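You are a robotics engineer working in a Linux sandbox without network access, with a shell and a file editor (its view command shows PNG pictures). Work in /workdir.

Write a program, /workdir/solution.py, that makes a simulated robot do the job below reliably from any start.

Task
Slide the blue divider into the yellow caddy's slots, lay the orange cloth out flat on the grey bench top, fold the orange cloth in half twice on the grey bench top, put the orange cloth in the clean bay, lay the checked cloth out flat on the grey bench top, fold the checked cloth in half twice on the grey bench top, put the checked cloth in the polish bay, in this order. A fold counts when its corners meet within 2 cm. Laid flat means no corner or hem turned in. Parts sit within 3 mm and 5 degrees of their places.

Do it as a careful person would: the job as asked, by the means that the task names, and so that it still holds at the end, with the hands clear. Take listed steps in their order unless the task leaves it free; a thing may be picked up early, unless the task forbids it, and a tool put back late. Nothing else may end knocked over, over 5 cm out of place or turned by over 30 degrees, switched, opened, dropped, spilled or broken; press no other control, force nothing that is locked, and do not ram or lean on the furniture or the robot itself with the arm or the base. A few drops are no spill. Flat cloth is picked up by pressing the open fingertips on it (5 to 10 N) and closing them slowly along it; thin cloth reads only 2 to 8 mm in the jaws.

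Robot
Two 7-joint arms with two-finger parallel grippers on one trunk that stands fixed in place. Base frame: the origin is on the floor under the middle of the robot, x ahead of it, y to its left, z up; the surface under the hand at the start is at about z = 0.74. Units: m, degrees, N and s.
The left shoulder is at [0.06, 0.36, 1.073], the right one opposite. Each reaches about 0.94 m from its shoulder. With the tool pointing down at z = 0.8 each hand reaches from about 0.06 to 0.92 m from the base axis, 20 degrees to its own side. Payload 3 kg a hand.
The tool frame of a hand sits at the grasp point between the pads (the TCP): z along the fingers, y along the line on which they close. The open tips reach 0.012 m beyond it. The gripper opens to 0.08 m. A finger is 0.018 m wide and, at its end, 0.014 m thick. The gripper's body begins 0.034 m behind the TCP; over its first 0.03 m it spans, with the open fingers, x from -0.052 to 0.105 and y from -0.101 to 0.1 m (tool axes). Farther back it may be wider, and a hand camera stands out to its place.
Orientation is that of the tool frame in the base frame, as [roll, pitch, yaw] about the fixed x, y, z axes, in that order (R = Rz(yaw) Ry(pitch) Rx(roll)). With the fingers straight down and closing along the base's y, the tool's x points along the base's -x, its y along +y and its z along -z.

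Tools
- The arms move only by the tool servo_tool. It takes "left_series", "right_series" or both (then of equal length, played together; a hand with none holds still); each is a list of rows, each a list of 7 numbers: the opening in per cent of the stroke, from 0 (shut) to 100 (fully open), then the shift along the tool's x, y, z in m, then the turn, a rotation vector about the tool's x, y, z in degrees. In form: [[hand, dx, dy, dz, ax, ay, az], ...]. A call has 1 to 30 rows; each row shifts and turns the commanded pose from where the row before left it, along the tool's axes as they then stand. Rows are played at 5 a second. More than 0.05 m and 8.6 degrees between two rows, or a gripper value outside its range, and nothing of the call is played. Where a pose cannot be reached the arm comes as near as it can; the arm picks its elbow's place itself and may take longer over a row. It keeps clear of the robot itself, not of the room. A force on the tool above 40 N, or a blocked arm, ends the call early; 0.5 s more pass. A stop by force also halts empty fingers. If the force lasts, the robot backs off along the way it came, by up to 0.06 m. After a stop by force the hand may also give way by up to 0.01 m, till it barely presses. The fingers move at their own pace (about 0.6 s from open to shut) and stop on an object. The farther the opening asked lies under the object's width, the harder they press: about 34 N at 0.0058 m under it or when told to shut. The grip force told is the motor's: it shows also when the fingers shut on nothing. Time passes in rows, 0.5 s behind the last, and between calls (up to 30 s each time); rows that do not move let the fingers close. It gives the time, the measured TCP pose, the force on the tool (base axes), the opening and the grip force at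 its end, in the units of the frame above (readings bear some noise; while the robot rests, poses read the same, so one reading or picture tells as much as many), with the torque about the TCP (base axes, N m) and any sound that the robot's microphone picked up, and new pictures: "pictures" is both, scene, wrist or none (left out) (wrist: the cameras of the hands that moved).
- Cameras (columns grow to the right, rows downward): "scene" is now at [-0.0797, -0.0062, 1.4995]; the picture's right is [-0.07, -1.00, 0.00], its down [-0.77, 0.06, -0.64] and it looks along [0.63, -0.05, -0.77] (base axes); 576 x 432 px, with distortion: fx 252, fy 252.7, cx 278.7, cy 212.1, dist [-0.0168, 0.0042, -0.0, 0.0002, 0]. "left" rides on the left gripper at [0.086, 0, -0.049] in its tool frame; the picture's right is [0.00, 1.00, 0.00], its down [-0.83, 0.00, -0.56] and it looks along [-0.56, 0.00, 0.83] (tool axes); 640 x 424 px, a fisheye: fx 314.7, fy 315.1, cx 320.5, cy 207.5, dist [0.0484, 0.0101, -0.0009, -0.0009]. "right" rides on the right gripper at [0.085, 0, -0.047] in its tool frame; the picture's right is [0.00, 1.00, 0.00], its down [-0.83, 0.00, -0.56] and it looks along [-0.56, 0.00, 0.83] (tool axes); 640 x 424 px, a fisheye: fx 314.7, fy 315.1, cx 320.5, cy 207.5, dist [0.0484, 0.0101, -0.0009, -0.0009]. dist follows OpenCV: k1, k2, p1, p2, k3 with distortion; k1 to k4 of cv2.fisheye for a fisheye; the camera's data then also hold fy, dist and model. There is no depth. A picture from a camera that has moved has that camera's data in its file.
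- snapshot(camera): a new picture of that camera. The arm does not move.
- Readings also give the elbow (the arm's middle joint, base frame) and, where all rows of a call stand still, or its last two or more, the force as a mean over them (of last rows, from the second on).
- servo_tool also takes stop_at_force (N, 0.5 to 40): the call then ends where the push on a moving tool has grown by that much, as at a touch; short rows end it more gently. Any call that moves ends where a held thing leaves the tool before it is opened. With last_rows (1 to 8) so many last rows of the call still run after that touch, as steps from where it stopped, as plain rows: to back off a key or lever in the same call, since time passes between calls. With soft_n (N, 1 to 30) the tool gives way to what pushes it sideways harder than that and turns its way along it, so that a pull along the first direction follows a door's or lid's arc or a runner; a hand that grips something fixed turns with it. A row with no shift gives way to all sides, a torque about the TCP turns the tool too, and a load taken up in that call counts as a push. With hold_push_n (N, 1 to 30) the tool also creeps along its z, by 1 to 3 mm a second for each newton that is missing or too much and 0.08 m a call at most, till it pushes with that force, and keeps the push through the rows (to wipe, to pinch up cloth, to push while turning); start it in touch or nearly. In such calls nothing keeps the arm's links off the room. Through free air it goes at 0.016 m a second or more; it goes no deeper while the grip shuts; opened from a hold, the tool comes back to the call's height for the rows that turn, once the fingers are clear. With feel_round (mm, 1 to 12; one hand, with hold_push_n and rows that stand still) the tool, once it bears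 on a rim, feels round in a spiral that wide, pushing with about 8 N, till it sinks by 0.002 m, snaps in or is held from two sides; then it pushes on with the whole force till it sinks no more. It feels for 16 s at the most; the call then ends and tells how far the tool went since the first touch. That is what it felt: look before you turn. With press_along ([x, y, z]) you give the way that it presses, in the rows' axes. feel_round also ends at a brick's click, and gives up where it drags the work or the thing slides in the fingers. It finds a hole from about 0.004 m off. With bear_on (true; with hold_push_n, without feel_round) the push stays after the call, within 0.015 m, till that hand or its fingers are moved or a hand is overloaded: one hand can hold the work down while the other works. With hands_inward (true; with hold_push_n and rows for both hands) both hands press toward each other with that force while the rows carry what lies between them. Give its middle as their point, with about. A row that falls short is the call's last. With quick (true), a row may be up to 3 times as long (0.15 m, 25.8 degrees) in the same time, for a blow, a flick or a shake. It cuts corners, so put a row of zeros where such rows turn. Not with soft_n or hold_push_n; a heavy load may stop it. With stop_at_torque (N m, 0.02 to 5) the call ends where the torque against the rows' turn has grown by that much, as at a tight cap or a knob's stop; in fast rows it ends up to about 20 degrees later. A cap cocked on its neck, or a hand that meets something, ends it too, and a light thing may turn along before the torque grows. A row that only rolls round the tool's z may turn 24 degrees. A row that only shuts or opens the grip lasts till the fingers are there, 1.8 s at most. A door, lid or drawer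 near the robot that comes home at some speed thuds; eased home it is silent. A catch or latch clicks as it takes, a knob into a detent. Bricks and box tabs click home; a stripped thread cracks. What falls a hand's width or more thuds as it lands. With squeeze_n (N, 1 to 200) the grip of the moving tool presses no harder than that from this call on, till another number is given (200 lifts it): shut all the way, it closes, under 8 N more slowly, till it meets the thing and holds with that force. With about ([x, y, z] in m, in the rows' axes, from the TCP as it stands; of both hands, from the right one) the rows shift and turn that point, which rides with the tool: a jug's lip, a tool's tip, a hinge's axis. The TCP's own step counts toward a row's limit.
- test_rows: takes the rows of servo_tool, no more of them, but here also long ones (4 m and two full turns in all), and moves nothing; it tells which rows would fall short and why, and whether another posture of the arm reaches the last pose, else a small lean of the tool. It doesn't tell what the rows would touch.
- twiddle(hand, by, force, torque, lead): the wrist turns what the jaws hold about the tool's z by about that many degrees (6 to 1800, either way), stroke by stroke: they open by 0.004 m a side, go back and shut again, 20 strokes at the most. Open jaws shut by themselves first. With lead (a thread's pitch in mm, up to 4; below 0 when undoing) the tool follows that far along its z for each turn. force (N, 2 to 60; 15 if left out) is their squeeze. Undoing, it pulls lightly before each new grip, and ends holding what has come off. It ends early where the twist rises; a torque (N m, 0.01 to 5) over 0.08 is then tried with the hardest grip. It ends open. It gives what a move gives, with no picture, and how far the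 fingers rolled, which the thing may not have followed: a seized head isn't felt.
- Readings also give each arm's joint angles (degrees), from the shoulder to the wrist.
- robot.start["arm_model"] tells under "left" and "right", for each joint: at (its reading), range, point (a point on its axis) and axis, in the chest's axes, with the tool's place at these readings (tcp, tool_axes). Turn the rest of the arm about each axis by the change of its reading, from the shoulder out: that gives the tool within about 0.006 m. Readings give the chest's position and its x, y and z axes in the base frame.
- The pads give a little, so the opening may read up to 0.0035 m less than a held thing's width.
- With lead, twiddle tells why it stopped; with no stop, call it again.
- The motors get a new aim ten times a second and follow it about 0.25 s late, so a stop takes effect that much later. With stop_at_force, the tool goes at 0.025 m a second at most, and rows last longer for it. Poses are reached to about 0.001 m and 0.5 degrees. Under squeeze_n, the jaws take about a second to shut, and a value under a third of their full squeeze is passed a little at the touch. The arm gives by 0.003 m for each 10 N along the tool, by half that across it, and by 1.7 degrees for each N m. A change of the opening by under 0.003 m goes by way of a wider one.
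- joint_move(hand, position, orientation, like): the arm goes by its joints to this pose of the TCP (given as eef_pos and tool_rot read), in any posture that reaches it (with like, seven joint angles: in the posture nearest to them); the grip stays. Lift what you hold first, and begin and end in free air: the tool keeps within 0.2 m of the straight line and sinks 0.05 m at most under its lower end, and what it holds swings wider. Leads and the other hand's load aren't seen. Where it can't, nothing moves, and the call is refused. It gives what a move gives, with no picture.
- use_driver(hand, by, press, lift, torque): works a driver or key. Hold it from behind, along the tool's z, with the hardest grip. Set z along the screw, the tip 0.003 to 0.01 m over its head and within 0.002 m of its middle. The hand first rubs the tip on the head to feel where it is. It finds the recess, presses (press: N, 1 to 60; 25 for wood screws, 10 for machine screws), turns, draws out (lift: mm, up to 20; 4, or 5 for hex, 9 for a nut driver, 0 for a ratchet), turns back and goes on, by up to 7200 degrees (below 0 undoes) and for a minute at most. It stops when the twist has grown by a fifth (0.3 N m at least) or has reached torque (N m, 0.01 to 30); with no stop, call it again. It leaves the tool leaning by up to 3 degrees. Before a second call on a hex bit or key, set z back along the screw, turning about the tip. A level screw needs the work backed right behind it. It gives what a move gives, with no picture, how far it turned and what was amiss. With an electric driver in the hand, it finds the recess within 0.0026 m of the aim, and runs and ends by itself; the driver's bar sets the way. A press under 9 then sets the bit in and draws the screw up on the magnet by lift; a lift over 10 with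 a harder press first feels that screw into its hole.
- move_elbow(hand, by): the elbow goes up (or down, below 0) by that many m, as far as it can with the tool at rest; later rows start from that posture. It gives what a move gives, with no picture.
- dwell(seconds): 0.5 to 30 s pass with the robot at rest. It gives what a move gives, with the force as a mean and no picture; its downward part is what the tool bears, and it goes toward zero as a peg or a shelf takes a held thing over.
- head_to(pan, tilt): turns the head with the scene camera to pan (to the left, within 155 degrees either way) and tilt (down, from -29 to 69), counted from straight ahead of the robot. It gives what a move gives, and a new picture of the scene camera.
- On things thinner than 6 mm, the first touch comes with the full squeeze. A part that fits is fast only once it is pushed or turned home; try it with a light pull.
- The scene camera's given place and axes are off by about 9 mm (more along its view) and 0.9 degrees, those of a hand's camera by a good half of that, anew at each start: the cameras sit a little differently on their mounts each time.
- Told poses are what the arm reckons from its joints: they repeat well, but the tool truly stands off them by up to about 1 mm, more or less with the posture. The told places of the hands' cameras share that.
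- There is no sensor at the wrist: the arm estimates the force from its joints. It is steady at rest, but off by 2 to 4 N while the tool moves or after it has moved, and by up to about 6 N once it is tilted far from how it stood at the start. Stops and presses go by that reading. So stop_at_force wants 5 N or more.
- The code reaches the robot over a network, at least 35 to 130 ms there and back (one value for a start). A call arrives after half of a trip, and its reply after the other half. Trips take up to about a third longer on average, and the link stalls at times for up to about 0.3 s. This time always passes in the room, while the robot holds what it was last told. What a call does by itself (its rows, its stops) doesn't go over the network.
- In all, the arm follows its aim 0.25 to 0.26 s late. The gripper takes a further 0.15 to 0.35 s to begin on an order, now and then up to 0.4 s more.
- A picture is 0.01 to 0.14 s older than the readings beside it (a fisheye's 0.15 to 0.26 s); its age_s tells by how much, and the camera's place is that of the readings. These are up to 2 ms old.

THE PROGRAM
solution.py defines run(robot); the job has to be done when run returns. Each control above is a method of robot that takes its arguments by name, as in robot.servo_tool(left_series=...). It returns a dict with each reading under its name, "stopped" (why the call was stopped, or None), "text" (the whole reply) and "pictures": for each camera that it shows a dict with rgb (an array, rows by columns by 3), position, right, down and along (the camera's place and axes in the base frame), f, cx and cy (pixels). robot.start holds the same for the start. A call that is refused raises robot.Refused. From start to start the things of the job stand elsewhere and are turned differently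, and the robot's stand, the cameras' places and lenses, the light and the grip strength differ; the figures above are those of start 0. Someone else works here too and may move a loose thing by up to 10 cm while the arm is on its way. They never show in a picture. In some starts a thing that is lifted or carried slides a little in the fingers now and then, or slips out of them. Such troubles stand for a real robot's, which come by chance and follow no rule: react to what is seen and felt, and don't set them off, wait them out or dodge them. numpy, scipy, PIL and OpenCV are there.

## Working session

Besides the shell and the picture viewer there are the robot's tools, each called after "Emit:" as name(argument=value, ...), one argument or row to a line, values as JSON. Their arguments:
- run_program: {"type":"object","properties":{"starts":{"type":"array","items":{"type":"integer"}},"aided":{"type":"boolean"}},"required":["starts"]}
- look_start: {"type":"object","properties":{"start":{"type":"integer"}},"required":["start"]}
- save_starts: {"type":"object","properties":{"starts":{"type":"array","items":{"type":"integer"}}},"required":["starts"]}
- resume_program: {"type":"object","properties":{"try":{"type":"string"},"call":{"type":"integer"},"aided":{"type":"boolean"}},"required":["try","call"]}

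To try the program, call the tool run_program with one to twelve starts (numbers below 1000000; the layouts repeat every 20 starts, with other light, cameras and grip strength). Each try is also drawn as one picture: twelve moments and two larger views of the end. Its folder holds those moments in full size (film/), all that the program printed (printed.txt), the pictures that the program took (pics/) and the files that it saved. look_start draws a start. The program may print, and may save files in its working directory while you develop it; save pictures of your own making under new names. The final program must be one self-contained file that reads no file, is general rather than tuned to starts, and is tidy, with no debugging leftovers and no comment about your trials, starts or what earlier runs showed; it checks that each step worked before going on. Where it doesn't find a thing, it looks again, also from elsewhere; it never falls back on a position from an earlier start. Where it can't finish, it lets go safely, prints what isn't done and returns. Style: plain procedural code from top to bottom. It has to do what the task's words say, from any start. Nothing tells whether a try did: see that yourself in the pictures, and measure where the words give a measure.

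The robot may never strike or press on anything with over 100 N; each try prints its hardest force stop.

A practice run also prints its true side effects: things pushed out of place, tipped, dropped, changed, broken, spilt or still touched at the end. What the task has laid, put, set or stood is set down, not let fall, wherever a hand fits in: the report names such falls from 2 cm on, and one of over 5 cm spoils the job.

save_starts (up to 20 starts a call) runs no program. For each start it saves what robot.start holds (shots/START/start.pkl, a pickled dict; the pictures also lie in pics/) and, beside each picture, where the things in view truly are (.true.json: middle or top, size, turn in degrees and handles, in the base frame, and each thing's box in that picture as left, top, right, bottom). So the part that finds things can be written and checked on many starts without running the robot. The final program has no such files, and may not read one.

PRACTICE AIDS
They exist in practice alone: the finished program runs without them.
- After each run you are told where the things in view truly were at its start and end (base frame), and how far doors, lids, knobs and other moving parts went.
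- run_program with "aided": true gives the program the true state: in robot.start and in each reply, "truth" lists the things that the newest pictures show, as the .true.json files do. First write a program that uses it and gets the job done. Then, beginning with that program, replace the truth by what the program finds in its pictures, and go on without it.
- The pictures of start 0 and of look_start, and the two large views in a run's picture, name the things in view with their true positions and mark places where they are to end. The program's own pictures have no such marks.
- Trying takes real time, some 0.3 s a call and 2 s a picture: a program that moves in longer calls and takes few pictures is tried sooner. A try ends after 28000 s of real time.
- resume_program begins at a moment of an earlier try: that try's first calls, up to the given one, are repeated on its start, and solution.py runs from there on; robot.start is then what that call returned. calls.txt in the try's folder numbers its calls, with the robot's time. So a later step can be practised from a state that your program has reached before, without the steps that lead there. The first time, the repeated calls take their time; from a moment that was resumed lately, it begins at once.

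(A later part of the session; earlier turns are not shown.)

```bash
cd /workdir; cat src/10_motion.py
```

```text
import cv2
import numpy as np
from scipy.optimize import least_squares
from scipy.spatial.transform import Rotation

# Measures of the bench, the parts and the hands (m).
BENCH = 0.74
FLOOR = BENCH + 0.004
CADDY = np.array([0.3793, 0.1995, 0.054])
LABEL = np.array([0.0402, 0.12, 0.0])
BAY = 0.095
DIVIDER = np.array([0.189, 0.004, 0.067])
OFF_MIDDLE = 0.022
CLOTH = 0.274
TIP = 0.012
FINGER = 0.018
STROKE = 0.08
PRESS = 0.0022
PINCH = 0.04
LENS = np.array([0.086, 0.0, -0.049])
SHOULDER = {"left": np.array([0.06, 0.36]), "right": np.array([0.06, -0.36])}
MID_HEADING = {"left": -55.0, "right": 55.0}
HANDS = ("left", "right")

# What is known of the robot and the room during a run.
W = {}


# ---------------------------------------------------------------- moving
# A pose is [x, y, z, heading, lean, roll]. With no lean or roll the fingers point
# down, close across the heading, and the hand's camera looks along the heading.

def unit(v):
    return v / np.linalg.norm(v)


def bearing(v):
    return np.degrees(np.arctan2(v[1], v[0]))


def toward(heading):
    return np.array([np.cos(np.radians(heading)), np.sin(np.radians(heading))])


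def wrap(angle, middle, span=360.0):
    return (angle - middle + span / 2) % span - span / 2 + middle


def spin(heading):
    return Rotation.from_euler("z", heading, degrees=True).as_matrix()


def tool_axes(p):
    return Rotation.from_euler("ZYX", [p[3], -p[4], p[5]], degrees=True).as_matrix() * [-1, 1, -1]


def pose(hand):
    axes = Rotation.from_euler("xyz", W["now"][hand + "_tool_rot"], degrees=True).as_matrix()
    heading, pitch, roll = Rotation.from_matrix(axes * [-1, 1, -1]).as_euler("ZYX", degrees=True)
    return np.array([*W["now"][hand + "_eef_pos"], wrap(heading, MID_HEADING[hand]), -pitch, roll])


def above(xy, height, heading, lean=0.0, roll=0.0):
    """The pose with the fingertips this high over the bench."""
    under = TIP * np.cos(np.radians(lean)) + FINGER / 2 * abs(np.sin(np.radians(lean)))
    return np.array([xy[0], xy[1], BENCH + under + height, heading, lean, roll])


def lens_at(x, y, z, heading, lean=-24.0):
    """The pose that brings the hand's camera to this place."""
    p = np.array([x, y, z, heading, lean, 0.0])
    p[:3] -= tool_axes(p) @ LENS
    return p


def raised(p, by):
    return p + [0, 0, by, 0, 0, 0]


def play(paths, openings=None, pressing=False, **options):
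    """Plays up to 30 poses a hand, one to a row. With no openings for the rows, those in W["opening"] hold.

    A pressing hand stays above its last pose, and its next rows count from that pose.
    """
    for hand, path in paths.items():
        last, rows = raised(pose(hand), -W["sunk"].pop(hand, 0.0)), []
        for i, p in enumerate(path):
            if openings is not None:
                W["opening"][hand] = float(openings[i])
            axes = tool_axes(last)
            turn = Rotation.from_matrix(axes.T @ tool_axes(p)).as_rotvec(degrees=True)
            rows.append([100 * W["opening"][hand] / STROKE, *(axes.T @ (p[:3] - last[:3])).tolist(), *turn.tolist()])
            last = p
        options[hand + "_series"] = rows
    W["now"] = W["robot"].servo_tool(**options)
    if pressing and not W["now"]["stopped"]:
        W["sunk"].update({hand: np.clip(pose(hand)[2] - path[-1][2], 0, 0.008) for hand, path in paths.items()})
    return W["now"]["stopped"]


def move(ways, step=0.042, rest=0, **options):
    """Takes each hand through its poses, the hands in step. True if all arrive."""
    ways = {hand: np.atleast_2d(way) for hand, way in ways.items()}
    paths = {hand: [pose(hand)] for hand in ways}
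    for i in range(max(len(way) for way in ways.values())):
        legs = {hand: way[min(i, len(way) - 1)] - paths[hand][-1] for hand, way in ways.items()}
        count = max(max(np.linalg.norm(d[:3]) / step, np.abs(d[3:]).sum() / 8.4) for d in legs.values())
        count = max(1, int(np.ceil(count)))
        for hand, d in legs.items():
            paths[hand] += [paths[hand][-1] + d * (k + 1) / count for k in range(count)]
    paths = {hand: path[1:] + path[-1:] * rest for hand, path in paths.items()}
    lead = next(iter(paths))
    while paths[lead]:
        part = {hand: path[:30] for hand, path in paths.items()}
        stopped, done = play(part, **options), 30
        off = [np.abs(pose(hand) - path[-1]) for hand, path in part.items()]
        if stopped and "left the tool" in stopped and held(ways):
            # A thick pinch of cloth has only settled in the fingers.
            done = max(1, np.argmin([np.abs(p - pose(lead))[:3].sum() for p in part[lead]]))
        elif stopped or max(max(d[:3].max() / 0.008, d[3:].max() / 4) for d in off) > 1:
            if not (stopped and "as much as" in stopped): log("   SHORT", np.round(off, 3).tolist(), W["now"]["text"].split("\n")[-1][:250])  #DEV
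            return False
        paths = {hand: path[done:] for hand, path in paths.items()}
    return True


def grip(hands, opening, rows=1, **options):
    """Sets the opening of these hands, which stand still."""
    for hand in hands:
        W["opening"][hand] = opening
    return play({hand: [pose(hand)] * rows for hand in hands}, **options)


def width(hand):
    return W["now"][hand + "_grip_width"]


def held(hands):
    return all(0.0012 < width(hand) < 0.02 for hand in hands)


def let_go(hands, opening=0.035):
    grip(hands, opening)
    move({hand: raised(pose(hand), 0.06) for hand in hands}, step=0.025)


def straighten(hand):
    """Swings the elbow back over the line from the shoulder to the hand, away from the wall."""
    p, q = pose(hand), W["now"][hand + "_joint angles"]
    aim, mirror = bearing(p[:2] - SHOULDER[hand]), -1 if hand == "left" else 1
    like = [mirror * aim, q[1], 0.0, q[3], 0.0, q[5], mirror * (aim - p[3])]
    log("   straighten", hand, q)  #DEV
    try:
        W["now"] = W["robot"].joint_move(hand=hand, position=p[:3].tolist(), orientation=W["now"][hand + "_tool_rot"], like=[float(a) for a in like])
    except W["robot"].Refused:
        log("   REFUSED")  #DEV
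        pass


def travel(goals, height=0.10, **options):
    """Brings free hands to their goals, the fingertips at least this high on the way."""
    ways, level = {}, BENCH + TIP + height
    for hand, goal in goals.items():
        if abs(W["now"][hand + "_joint angles"][2]) > {"left": 45, "right": 18}[hand]:
            move({hand: raised(pose(hand), max(0, level - pose(hand)[2]))})
            straighten(hand)
        way = np.atleast_2d(goal)
        start = pose(hand)
        ways[hand] = [raised(start, max(0, level - start[2])), raised(way[0], max(0, level - way[0][2])), *way]
    return move(ways, **options)


def resting(hand):
    """Where a hand waits, out of the other's way."""
    y = W["caddy"][1]
    return above([0.52, y - 0.04], 0.16, -90) if hand == "left" else above([0.60, y - 0.56], 0.20, 80)
```

```bash
cd /workdir; cat src/20_vision.py
```

```text
# ---------------------------------------------------------------- seeing

def photo(camera):
    return W["robot"].snapshot(camera=camera)["pictures"][camera] | {"name": camera}


def view_from(hand, goal):
    """A picture by this hand from this pose, with both hands open and the other one out of the way."""
    W["opening"].update(left=STROKE, right=STROKE)
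    goals = {other: resting(other) for other in HANDS} | {hand: goal}
    if not travel(goals, rest=2):
        for other in HANDS:
            travel({other: resting(other)})
        travel(goals, rest=2)
    return photo(hand)


def placed(picture, mount=None):
    """The camera's place and axes, corrected for how it sits on its mount (mm, degrees)."""
    mount = W["mount"][picture["name"]] if mount is None else mount
    axes = np.stack([picture["right"], picture["down"], picture["along"]], 1)
    return picture["position"] + axes @ mount[:3] / 1000, axes @ Rotation.from_rotvec(mount[3:], degrees=True).as_matrix()


def bend(picture, angle):
    """How far from the picture's middle, in focal lengths, a ray at this angle to the axis shows."""
    k = picture["dist"]
    if picture["model"] == "fisheye":
        return angle * np.polyval([k[3], k[2], k[1], k[0], 1], angle ** 2)
    slope = np.tan(np.minimum(angle, 1.1))
    return slope * np.polyval([k[4], k[1], k[0], 1], slope ** 2)


def project(picture, points):
    eye, axes = placed(picture)
    d = (points - eye) @ axes
    across = np.linalg.norm(d[..., :2], axis=-1) + 1e-9
    flat = d[..., :2] * (bend(picture, np.arctan2(across, d[..., 2])) / across)[..., None]
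    return flat * [picture["f"], picture["fy"]] + [picture["cx"], picture["cy"]]


def sights(picture, pixels):
    """Unit rays through these pixels, in the camera's axes."""
    flat = (pixels - [picture["cx"], picture["cy"]]) / [picture["f"], picture["fy"]]
    radius = np.linalg.norm(flat, axis=-1) + 1e-9
    angles = np.linspace(0, 1.5, 1500)
    angle = np.interp(radius, bend(picture, angles), angles)
    return np.column_stack([flat * (np.sin(angle) / radius)[:, None], np.cos(angle)])


def on_level(picture, rays, z):
    eye, axes = placed(picture)
    d = rays @ axes.T
    return eye[:2] + d[:, :2] * ((z - eye[2]) / np.minimum(d[:, 2], -1e-3))[:, None]


def balanced(rgb):
    """The colours as floats, scaled so that the prevailing grey is 1 in each of them."""
    some = rgb[::4, ::4].reshape(-1, 3).astype(np.float32)
    total = some.sum(1, keepdims=True)
    grey = some[(np.abs(some / total.clip(1) - 1 / 3).max(1) < 0.12) & (total[:, 0] > 90)]
    return cv2.GaussianBlur(rgb / (np.median(grey, axis=0) if len(grey) else np.float32(100)), (0, 0), 0.7)


def blobs(mask, least):
    """The connected parts of a mask with at least so many pixels, the largest first."""
    count, labels, stats, _ = cv2.connectedComponentsWithStats(mask.astype(np.uint8))
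    areas = stats[:, cv2.CC_STAT_AREA]
    return [labels == i for i in sorted(range(1, count), key=lambda i: -areas[i]) if areas[i] >= least]


def rim_of(mask):
    rims, _ = cv2.findContours(mask.astype(np.uint8), cv2.RETR_EXTERNAL, cv2.CHAIN_APPROX_NONE)
    return max(rims, key=len)[:, 0]


def filled(mask):
    return cv2.fillPoly(np.zeros(mask.shape, np.uint8), [rim_of(mask)], 1) > 0


def grown(mask, by):
    return cv2.dilate(mask.astype(np.uint8), cv2.getStructuringElement(cv2.MORPH_ELLIPSE, (2 * by + 1,) * 2)) > 0


def sample(image, pixels):
    pixels = pixels.astype(np.float32)
    return cv2.remap(np.ascontiguousarray(image, np.float32), pixels[..., 0], pixels[..., 1], cv2.INTER_LINEAR)


def edge_sights(picture, mask, tone, count):
    """Rays along the mask's rim, through the places where the tone changes most steeply."""
    rim = rim_of(mask).astype(float)
    along = np.roll(rim, -3, 0) - np.roll(rim, 3, 0)
    out = along[:, ::-1] * [-1, 1] / np.linalg.norm(along, axis=1, keepdims=True).clip(1e-6)
    inside = np.flatnonzero(((rim > 4) & (rim < np.array(mask.shape[::-1]) - 5)).all(1))
    pick = inside[::max(1, len(inside) // count)]
    if len(pick) < 10:
        return np.zeros((0, 3))
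    offsets = np.arange(-3, 3.01, 0.25)
    across = sample(tone, rim[pick, None] + offsets[:, None] * out[pick, None])
    fall = (np.diff(across, axis=1) * (across[:, -1:] - across[:, :1])).sum(2)
    fall = (fall - 0.4 * fall.max(1, keepdims=True)).clip(0) + 1e-9
    return sights(picture, rim[pick] + (fall @ (offsets[1:] - 0.125) / fall.sum(1))[:, None] * out[pick])


def middle_of(picture, mask, z):
    return on_level(picture, sights(picture, np.column_stack([columns, rows])[::5]), z).mean(0)


def top_view(picture, x_range, y_range, z, cell):
    """The picture laid on a level plane: rows run along x, columns along y. Also where it shows that plane."""
    x, y = np.meshgrid(np.arange(*x_range, cell), np.arange(*y_range, cell), indexing="ij")
    pixels = project(picture, np.stack([x, y, np.full_like(x, z)], -1))
    clear = np.zeros(picture["rgb"].shape[:2], np.float32)
    clear[3:-3, 3:-3] = 1
    if picture["model"] == "fisheye":
        # The hand's own open fingers and palm.
        for side in (-1, 1):
            finger = np.array([[70, 70], [185, 70], [280, 160], [330, 160], [330, 260], [70, 260]]) * [side, 1]
            cv2.fillPoly(clear, [(finger + [picture["cx"], picture["cy"]]).astype(np.int32)], 0)
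        clear[int(picture["cy"]) + 150:] = 0
    return sample(picture["rgb"], pixels), sample(clear, pixels) > 0.99


# ---------------------------------------------------------------- the caddy and the divider in pictures

def caddy_marks(picture):
    """The caddy's outline and its labels, as (picture, part, rays)."""
    tone = balanced(picture["rgb"])
    value = (tone[..., 0] + tone[..., 1]) / 2 - tone[..., 2]
    yellow = (value > 0.45 * (tone.mean(2) + 0.05)) & (tone[..., 1] > 0.6 * tone[..., 0])
    parts = blobs(yellow, 600)
    if not parts:
        return []
    marks = []
    for part in parts[:2]:
        if part.sum() > 0.3 * parts[0].sum():
            whole = filled(part)
            marks.append((picture, "caddy", edge_sights(picture, whole, tone - tone.mean(2, keepdims=True), 160)))
            labels = blobs(whole & ~yellow & (tone[..., 2] > 0.8) & (tone[..., 0] > 0.8), 200)
            for label in labels[:2]:
                if label.sum() > 0.2 * labels[0].sum():
                    marks.append((picture, "label", edge_sights(picture, filled(label), tone, 80)))
    return [mark for mark in marks if len(mark[2])]


def divider_marks(picture, near, within):
    """The outline of the blue thing that shows within so many metres of a point."""
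    tone = balanced(picture["rgb"])
    blueness = (tone[..., 2] - tone[..., :2].max(2)) / (tone.mean(2) + 0.1)
    for part in blobs(blueness > 0.17, 150):
        middle = middle_of(picture, part, near[2])
        placed_well = within == np.inf or (np.linalg.norm(middle - near[:2]) < within and middle[0] > W["front"])
        if placed_well and np.percentile(blueness[part], 90) > 0.35:
            rays = edge_sights(picture, filled(part), tone - tone.mean(2, keepdims=True), 400)
            return [(picture, "divider", rays)] if len(rays) else []
    return []


def box(middle, axes, size):
    signs = np.array([[a, b, c] for a in (-1, 1) for b in (-1, 1) for c in (-1, 1)])
    return middle + (signs * size / 2) @ axes.T


def caddy_shell():
    """Points that span the caddy's outside, about the middle of its foot: its corners and its foot are rounded."""
    return np.array([[*((CADDY[:2] / 2 - 0.009 + (0.009 - inset) * toward(angle)) * [a, b]), z]
                     for z, inset in ((0, 0.004), (0.023, 0), (CADDY[2], 0)) for angle in (0, 45, 90) for a in (-1, 1) for b in (-1, 1)])


def misfit(eye, rays, corners):
    """The angle by which each ray passes outside the convex body with these corners."""
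    d = corners - eye
    d /= np.linalg.norm(d, axis=1, keepdims=True)
    ahead = unit(d.mean(0))
    side = np.cross(ahead, [0.6, 0.8, 0.0])
    flat = np.column_stack([d @ side, d @ np.cross(ahead, side)]) / (d @ ahead).clip(0.02)[:, None]
    ring = d[cv2.convexHull(flat.astype(np.float32), returnPoints=False)[:, 0]]
    normals = np.cross(ring, np.roll(ring, -1, 0))
    normals /= (np.linalg.norm(normals, axis=1) + 1e-12)[:, None] * np.where(normals @ ahead > 0, -1, 1)[:, None]
    return (rays @ normals.T).max(1)


def fit(marks, mounts=(0,) * 12, caddy=(0,) * 3, divider=(0,) * 6):
    """Fits the hand cameras' mounts, the caddy and the divider to the marks and gives the median misfit in pixels.

    The other arguments tell how far each number is likely to be off (mm, degrees); 0 holds it fixed.
    """
    slack = np.array([*mounts, *caddy, *divider], float)
    free, shell = slack > 0, caddy_shell()

    def state(values):
        x = np.zeros(len(slack))
        x[free] = values
        middle, axes = W["divider"]
        return {"mount": W["mount"] | {"left": W["mount"]["left"] + x[:6], "right": W["mount"]["right"] + x[6:12]},
                "caddy": W["caddy"] + x[12:15] / [1000, 1000, 1],
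                "divider": (middle + axes @ x[15:18] / 1000, axes @ Rotation.from_rotvec(x[18:], degrees=True).as_matrix())}

    def errors(values):
        s = state(values)
        middle, axes = np.array([*s["caddy"][:2], FLOOR]), spin(s["caddy"][2])
        bodies = {"caddy": [middle + [0, 0, BENCH - FLOOR] + shell @ axes.T],
                  "label": [box(middle + end * BAY * axes[:, 0], axes, LABEL) for end in (-1, 1)],
                  "divider": [box(*s["divider"], DIVIDER)]}
        out = []
        for picture, part, rays in marks:
            eye, turn = placed(picture, s["mount"][picture["name"]])
            out.append(picture["f"] * np.min([misfit(eye, rays @ turn.T, body) for body in bodies[part]], axis=0))
        return np.concatenate(out)

    def softened(values, scale):
        e = errors(values)
        return np.concatenate([np.sign(e) * scale * np.sqrt(np.log1p((e / scale) ** 2)), 2 * values / slack[free]])

    values = np.zeros(free.sum())
    for scale in (10.0, 2.5, 0.7):
        values = least_squares(softened, values, args=(scale,), max_nfev=15, xtol=1e-4, ftol=1e-4).x
    error = np.median(np.abs(errors(values)))
    W.update(state(values))
    return error


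def guess_caddy(marks):
    """Takes the caddy's place roughly from its outline in one picture."""
    points = np.vstack([on_level(picture, rays, BENCH + 0.04) for picture, part, rays in marks if part == "caddy"])
    middle, (a, b), angle = cv2.minAreaRect(points.astype(np.float32))
    W["caddy"] = np.array([*middle, wrap(angle if a > b else angle + 90, 0, 180)])


def find_caddy(picture):
    """Brings the caddy's place up to date, in case it has been moved. False if the picture does not show it well."""
    marks, before = caddy_marks(picture), W["caddy"]
    for afresh in (False, True) if any(part == "caddy" for _, part, _ in marks) else ():
        if afresh:
            guess_caddy(marks)
        if fit(marks, caddy=(50, 50, 20)) < 1.2:
            if np.abs(W["caddy"] - before)[:2].max() > 0.004: log("CADDY MOVED", np.round(before, 4), np.round(W["caddy"], 4))  #DEV
            return True
    log("NO CADDY")  #DEV
    W["caddy"] = before
    return False


def in_caddy(along, across=0.0):
    """A point given in the caddy's own axes."""
    return W["caddy"][:2] + spin(W["caddy"][2])[:2, :2] @ [along, across]


def word_shape(ink):
    """The inked part of an image at a standard size, fit for correlating."""
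    x, y, w, h = cv2.boundingRect((ink > 0.5 * ink.max()).astype(np.uint8))
    shape = cv2.GaussianBlur(cv2.resize(ink[y:y + max(h, 1), x:x + max(w, 1)], (100, 20), interpolation=cv2.INTER_AREA), (0, 0), 1.5)
    return unit(shape - shape.mean() + 1e-9)


def read_labels(pictures):
    """Which end of the caddy each bay is at, from the words on their labels."""
    words = {bay: word_shape(cv2.putText(np.zeros((100, 400), np.uint8), bay.upper(), (20, 75), cv2.FONT_HERSHEY_SIMPLEX, 2.5, 255, 8).astype(np.float32))
             for bay in ("clean", "polish")}
    vote = 0.0
    for picture in pictures:
        for end in (-1, 1):
            a, b = np.meshgrid(np.linspace(0.017, -0.017, 68), np.linspace(0.056, -0.056, 224), indexing="ij")
            spots = W["caddy"][:2] + np.stack([a + end * BAY, b], -1) @ spin(W["caddy"][2])[:2, :2].T
            grey = sample(picture["rgb"].mean(2), project(picture, np.dstack([spots, np.full_like(a, FLOOR)])))
            seen = word_shape((np.percentile(grey, 75) - grey).clip(0))
            like = {bay: max((word * seen).sum(), (word * seen[::-1, ::-1]).sum()) for bay, word in words.items()}
            vote += end * (like["clean"] - like["polish"])
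    log("labels", round(vote, 2))  #DEV
    W["bay"] = {"clean": np.copysign(BAY, vote), "polish": -np.copysign(BAY, vote)}


def find_bench_edges(picture):
    """The bench's front edge and its right edge, behind which a wall stands."""
    x, y = W["caddy"][:2]
    cell = 0.002
    view, clear = top_view(picture, (x - 0.36, x + 0.25), (y - 1.0, y - 0.13), BENCH, cell)
    shade = np.log(cv2.GaussianBlur(view, (0, 0), 1.0) + 5)
    step = np.where(clear[6:] & clear[:-6], (shade[6:] - shade[:-6]).mean(2), 0)
    front = np.argmax(np.percentile(step[:170, -200:], 30, axis=1)) + 3
    step = np.where(clear[:, 6:] & clear[:, :-6], np.linalg.norm(shade[:, 6:] - shade[:, :-6], axis=2), 0)
    side = np.argmax(np.percentile(step[front + 5:front + 200, :-130], 30, axis=0)) + 3
    W["front"], W["wall"] = x - 0.36 + front * cell, y - 1.0 + side * cell


def survey():
    """Finds the caddy and the bench's edges, and learns from them how the hand cameras sit."""
    marks = caddy_marks(W["robot"].start["pictures"]["scene"] | {"name": "scene"})
    for pan, tilt in ((15, 50), (45, 45), (-30, 45)):
        if not marks:
            W["now"] = W["robot"].head_to(pan=pan, tilt=tilt)
            marks = caddy_marks(photo("scene"))
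    if not marks:
        return False
    guess_caddy(marks)
    fit(marks, caddy=(50, 50, 20))
    x, y = W["caddy"][:2]
    tour = [(lens_at(x, y + 0.08, 1.22, 0), lens_at(x - 0.05, y - 0.40, 1.27, 0)),
            (lens_at(x - 0.13, y + 0.10, 1.08, -60, -10), lens_at(x - 0.05, y - 0.36, 1.12, 60, -5)),
            (lens_at(x + 0.08, y + 0.02, 1.03, -90), lens_at(x + 0.05, y - 0.42, 1.00, 100, 10)),
            (lens_at(x - 0.01, y + 0.01, 1.13, -170), None)]
    pictures = []
    for left, right in tour:
        travel({"left": left, "right": resting("right") if right is None else right}, rest=2)
        pictures += [photo(hand) for hand in (HANDS if right is not None else ["left"])]
    marks = [mark for picture in pictures for mark in caddy_marks(picture)]
    if not marks:
        return False
    error = fit(marks, mounts=(6, 6, 6, 0.6, 0.6, 0.6) * 2, caddy=(50, 50, 20))
    find_bench_edges(pictures[1])
    read_labels(pictures[::2])
    log("survey", round(error, 2), np.round(W["caddy"], 4), "true", truth("yellow wiper caddy")["centre"], "front %.3f wall %.3f" % (W["front"], W["wall"]), W["bay"], np.round(W["mount"]["left"], 1), np.round(W["mount"]["right"], 1))  #DEV
    return error < 1.5
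```

```bash
cd /workdir; cat src/30_divider.py; cat src/90_run.py
```

```text
# ---------------------------------------------------------------- the divider
# W["divider"] is its middle and its axes (along, across, up), W["held"] the same in the left tool's axes.
# It is held off its middle, so that the camera looks straight down its near end onto the caddy's rim.

def divider_heading():
    return bearing(W["divider"][1][:, 0])


def find_divider():
    """Looks for the divider from above with the left hand. True if it is found standing upright."""
    upright = BENCH + 0.006 + DIVIDER[2] / 2
    for offset in ((0, 0.06), (0, 0.30), (0.12, 0.15), (0, -0.15)):
        x, y = W["caddy"][:2] + offset
        picture = view_from("left", lens_at(x, y, 1.18, 0))
        find_caddy(picture)
        marks = divider_marks(picture, np.array([x, y, upright]), 0.45)
        if marks:
            middle, (a, b), angle = cv2.minAreaRect(on_level(picture, marks[0][2], upright).astype(np.float32))
            W["divider"] = (np.array([*middle, upright]), spin(wrap(angle if a > b else angle + 90, -20, 180)))
            error = fit(marks, divider=(30, 30, 0, 1, 0, 20))
            log("divider found", round(error, 2), np.round(W["divider"][0], 4), round(divider_heading(), 1), truth("blue divider"))  #DEV
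            if error < 1.0:
                return True
    return False


def near_end(picture):
    """The ray to the lower corner of the held divider's near end, and the angles at which both its corners show."""
    marks = divider_marks(picture, W["divider"][0], np.inf)
    if not marks:
        return None, np.full(2, np.inf)
    rays = marks[0][2]
    angle = np.degrees(np.arctan2(-rays[:, 1], rays[:, 2]))
    lower = rays[angle > angle.max() - 0.3].mean(0)
    aside = np.abs(rays[:, 0] - lower[0]) * (angle > -10)
    return lower, np.array([angle.max(), angle[aside > aside.max() - 0.0015].mean()])


def take_divider():
    """Grips the upright divider by its top edge and notes how it sits in the fingers."""
    for _ in range(4):
        middle, heading = W["divider"][0], divider_heading()
        marks = divider_marks(view_from("left", np.array([*(middle[:2] - OFF_MIDDLE * toward(heading)), middle[2] + 0.07, heading, 0, 0])), middle, 0.15)
        if not marks or fit(marks, divider=(30, 30, 0, 1, 0, 20)) > 2:
            return False
        log("divider near", np.round(W["divider"][0], 4), round(divider_heading(), 1), truth("blue divider"))  #DEV
        if np.linalg.norm(W["divider"][0] - middle) < 0.012:
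            break
    middle, heading = W["divider"][0], divider_heading()
    W["rest"] = np.array([*(middle[:2] - OFF_MIDDLE * toward(heading)), middle[2] + 0.013, heading, 0, 0])
    W["opening"]["left"] = 0.04
    if move({"left": raised(W["rest"], 0.04)}) and move({"left": W["rest"]}, step=0.005, stop_at_force=10):
        grip(["left"], 0.0, squeeze_n=200)
        picture, hand = photo("left"), pose("left")
        lower, W["angles"] = near_end(picture)
        if lower is not None and 0.001 < width("left") < 0.008:
            corner = on_level(picture, lower[None], middle[2] - DIVIDER[2] / 2)[0]
            middle = np.array([*(corner + DIVIDER[0] / 2 * toward(hand[3])), middle[2]])
            W["held"] = (tool_axes(hand).T @ (middle - hand[:3]), tool_axes(hand).T @ spin(hand[3]))
            log("gripped", np.round(W["held"][0], 4), np.round(W["angles"], 1), np.round(middle, 4), truth("blue divider"))  #DEV
            if abs(W["held"][0][0] + OFF_MIDDLE) < 0.012:
                return True
    let_go(["left"], 0.04)
    return False


def sits_as_gripped(picture):
    """Whether the divider is still in the fingers and has hardly slid."""
    change = np.abs(near_end(picture)[1] - W["angles"])
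    log("held", np.round(change, 1), np.round(W["caddy"], 4), truth("blue divider"))  #DEV
    return width("left") > 0.001 and change[0] < 1.0 and change[1] < 5.0


def holding(xy, height, heading=None):
    """The hand's pose that has the divider level over this place, its lower edge this high over the caddy's rim."""
    axes = spin(W["caddy"][2] - 90 if heading is None else heading) @ W["held"][1].T
    heading, pitch, roll = Rotation.from_matrix(axes * [-1, 1, -1]).as_euler("ZYX", degrees=True)
    middle = np.array([*xy, BENCH + CADDY[2] + height + DIVIDER[2] / 2])
    return np.array([*(middle - axes @ W["held"][0]), heading, -pitch, roll])


def insert_divider():
    """Carries the divider over the caddy, lowers it into the slots and lets go."""
    seat = FLOOR - BENCH - CADDY[2]
    for way, step in ((raised(W["rest"], 0.09), 0.015), (holding(in_caddy(0), 0.045), 0.03)):
        if not (move({"left": way}, step=step, rest=1) and sits_as_gripped(photo("left"))):
            return False
    for nudge in ((0, 0), (0, 0), (1, 0), (-1, 0), (0, 1.5), (0, -1.5), (2, 0), (-2, 0)):
        for height in (0.015, 0.006, 0.004):
            picture = photo("left")
            if not (find_caddy(picture) and sits_as_gripped(picture)):
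                return False
            goal = in_caddy(*np.divide(nudge, 1000))
            move({"left": holding(goal, height)}, step=0.012, rest=1)
        say("aimed", ["left"])  #DEV
        if move({"left": holding(goal, -0.012)}, step=0.002, stop_at_force=6) and sits_as_gripped(photo("left")):
            move({"left": holding(goal, seat - 0.004)}, step=0.004, stop_at_force=10)
            say("pushed", ["left"])  #DEV
            if pose("left")[2] < holding(goal, seat + 0.008)[2]:
                let_go(["left"], 0.04)
                return True
        say("blocked", ["left"])  #DEV
        move({"left": raised(pose("left"), holding(goal, 0.02)[2] - pose("left")[2])}, step=0.015, rest=1)
    return False


def put_back():
    """Stands the divider back on its rest, if the hand still has it, and lets go."""
    if width("left") > 0.001:
        over = raised(W["rest"], 0.13)
        move({"left": [raised(pose("left"), over[2] - pose("left")[2]), over, raised(over, -0.06)]}, step=0.025, rest=1)
        move({"left": W["rest"]}, step=0.004, stop_at_force=8)
        say("put back", ["left"])  #DEV
        grip(["left"], 0.009)
        aside = np.array([*(0.0015 * toward(W["rest"][3] + 90)), 0, 0, 0, 0])
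        move({"left": [pose("left") + side * aside for side in (1, 1, -1, -1, 0)]})
    let_go(["left"], 0.04)


def divider_seated():
    """Looks whether the divider stands in its slots, all the way down."""
    picture = view_from("left", lens_at(*in_caddy(-0.13, 0.02), 1.05, 0, -12))
    find_caddy(picture)
    seat = np.array([*W["caddy"][:2], FLOOR + DIVIDER[2] / 2])
    marks = divider_marks(picture, seat, 0.06)
    if not marks:
        return False
    W["divider"] = (seat, spin(W["caddy"][2] - 90))
    error = fit(marks, divider=(2, 1, 10, 1, 10, 1))
    tilt = np.degrees(np.arccos(min(1.0, W["divider"][1][2, 2])))
    log("seated", round(error, 2), np.round(W["divider"][0] - seat, 4), round(tilt, 1), truth("blue divider"))  #DEV
    return error < 1.5 and np.linalg.norm(W["divider"][0] - seat) < 0.004 and tilt < 4


def fit_divider():
    for _ in range(7):
        if find_divider() and take_divider() and not insert_divider():
            put_back()
        if divider_seated():
            return True
    return False


# ---------------------------------------------------------------- the job

V = {}


def run(robot):
    robot = Spy(robot)  #DEV
    W.update(robot=robot, now=robot.start, sunk={}, opening=dict.fromkeys(HANDS, STROKE), seen={},
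             mount={camera: np.zeros(6) for camera in ("scene", *HANDS)}, divider=(np.zeros(3), np.eye(3)))
    i = start_no()
    V.update(push=7, rounds=6, close=i % 4, taut=i % 2, short=0.012, lean=(0, 20)[i // 6 % 2])
    V["opening"], V["inset"] = [(0.03, 0.015), (0.03, 0.028), (0.022, 0.012)][i % 3]
    log(V)
    survey()
    log("divider done", fit_divider())
    clear_away("checked")
    for name, bay in (("orange", "clean"),):
        W["name"] = name
        flat = lay_flat(name)
        if flat:
            folded = fold_twice(name, *flat)
            if folded:
                stow(name, bay, *folded)
    say("end")
```

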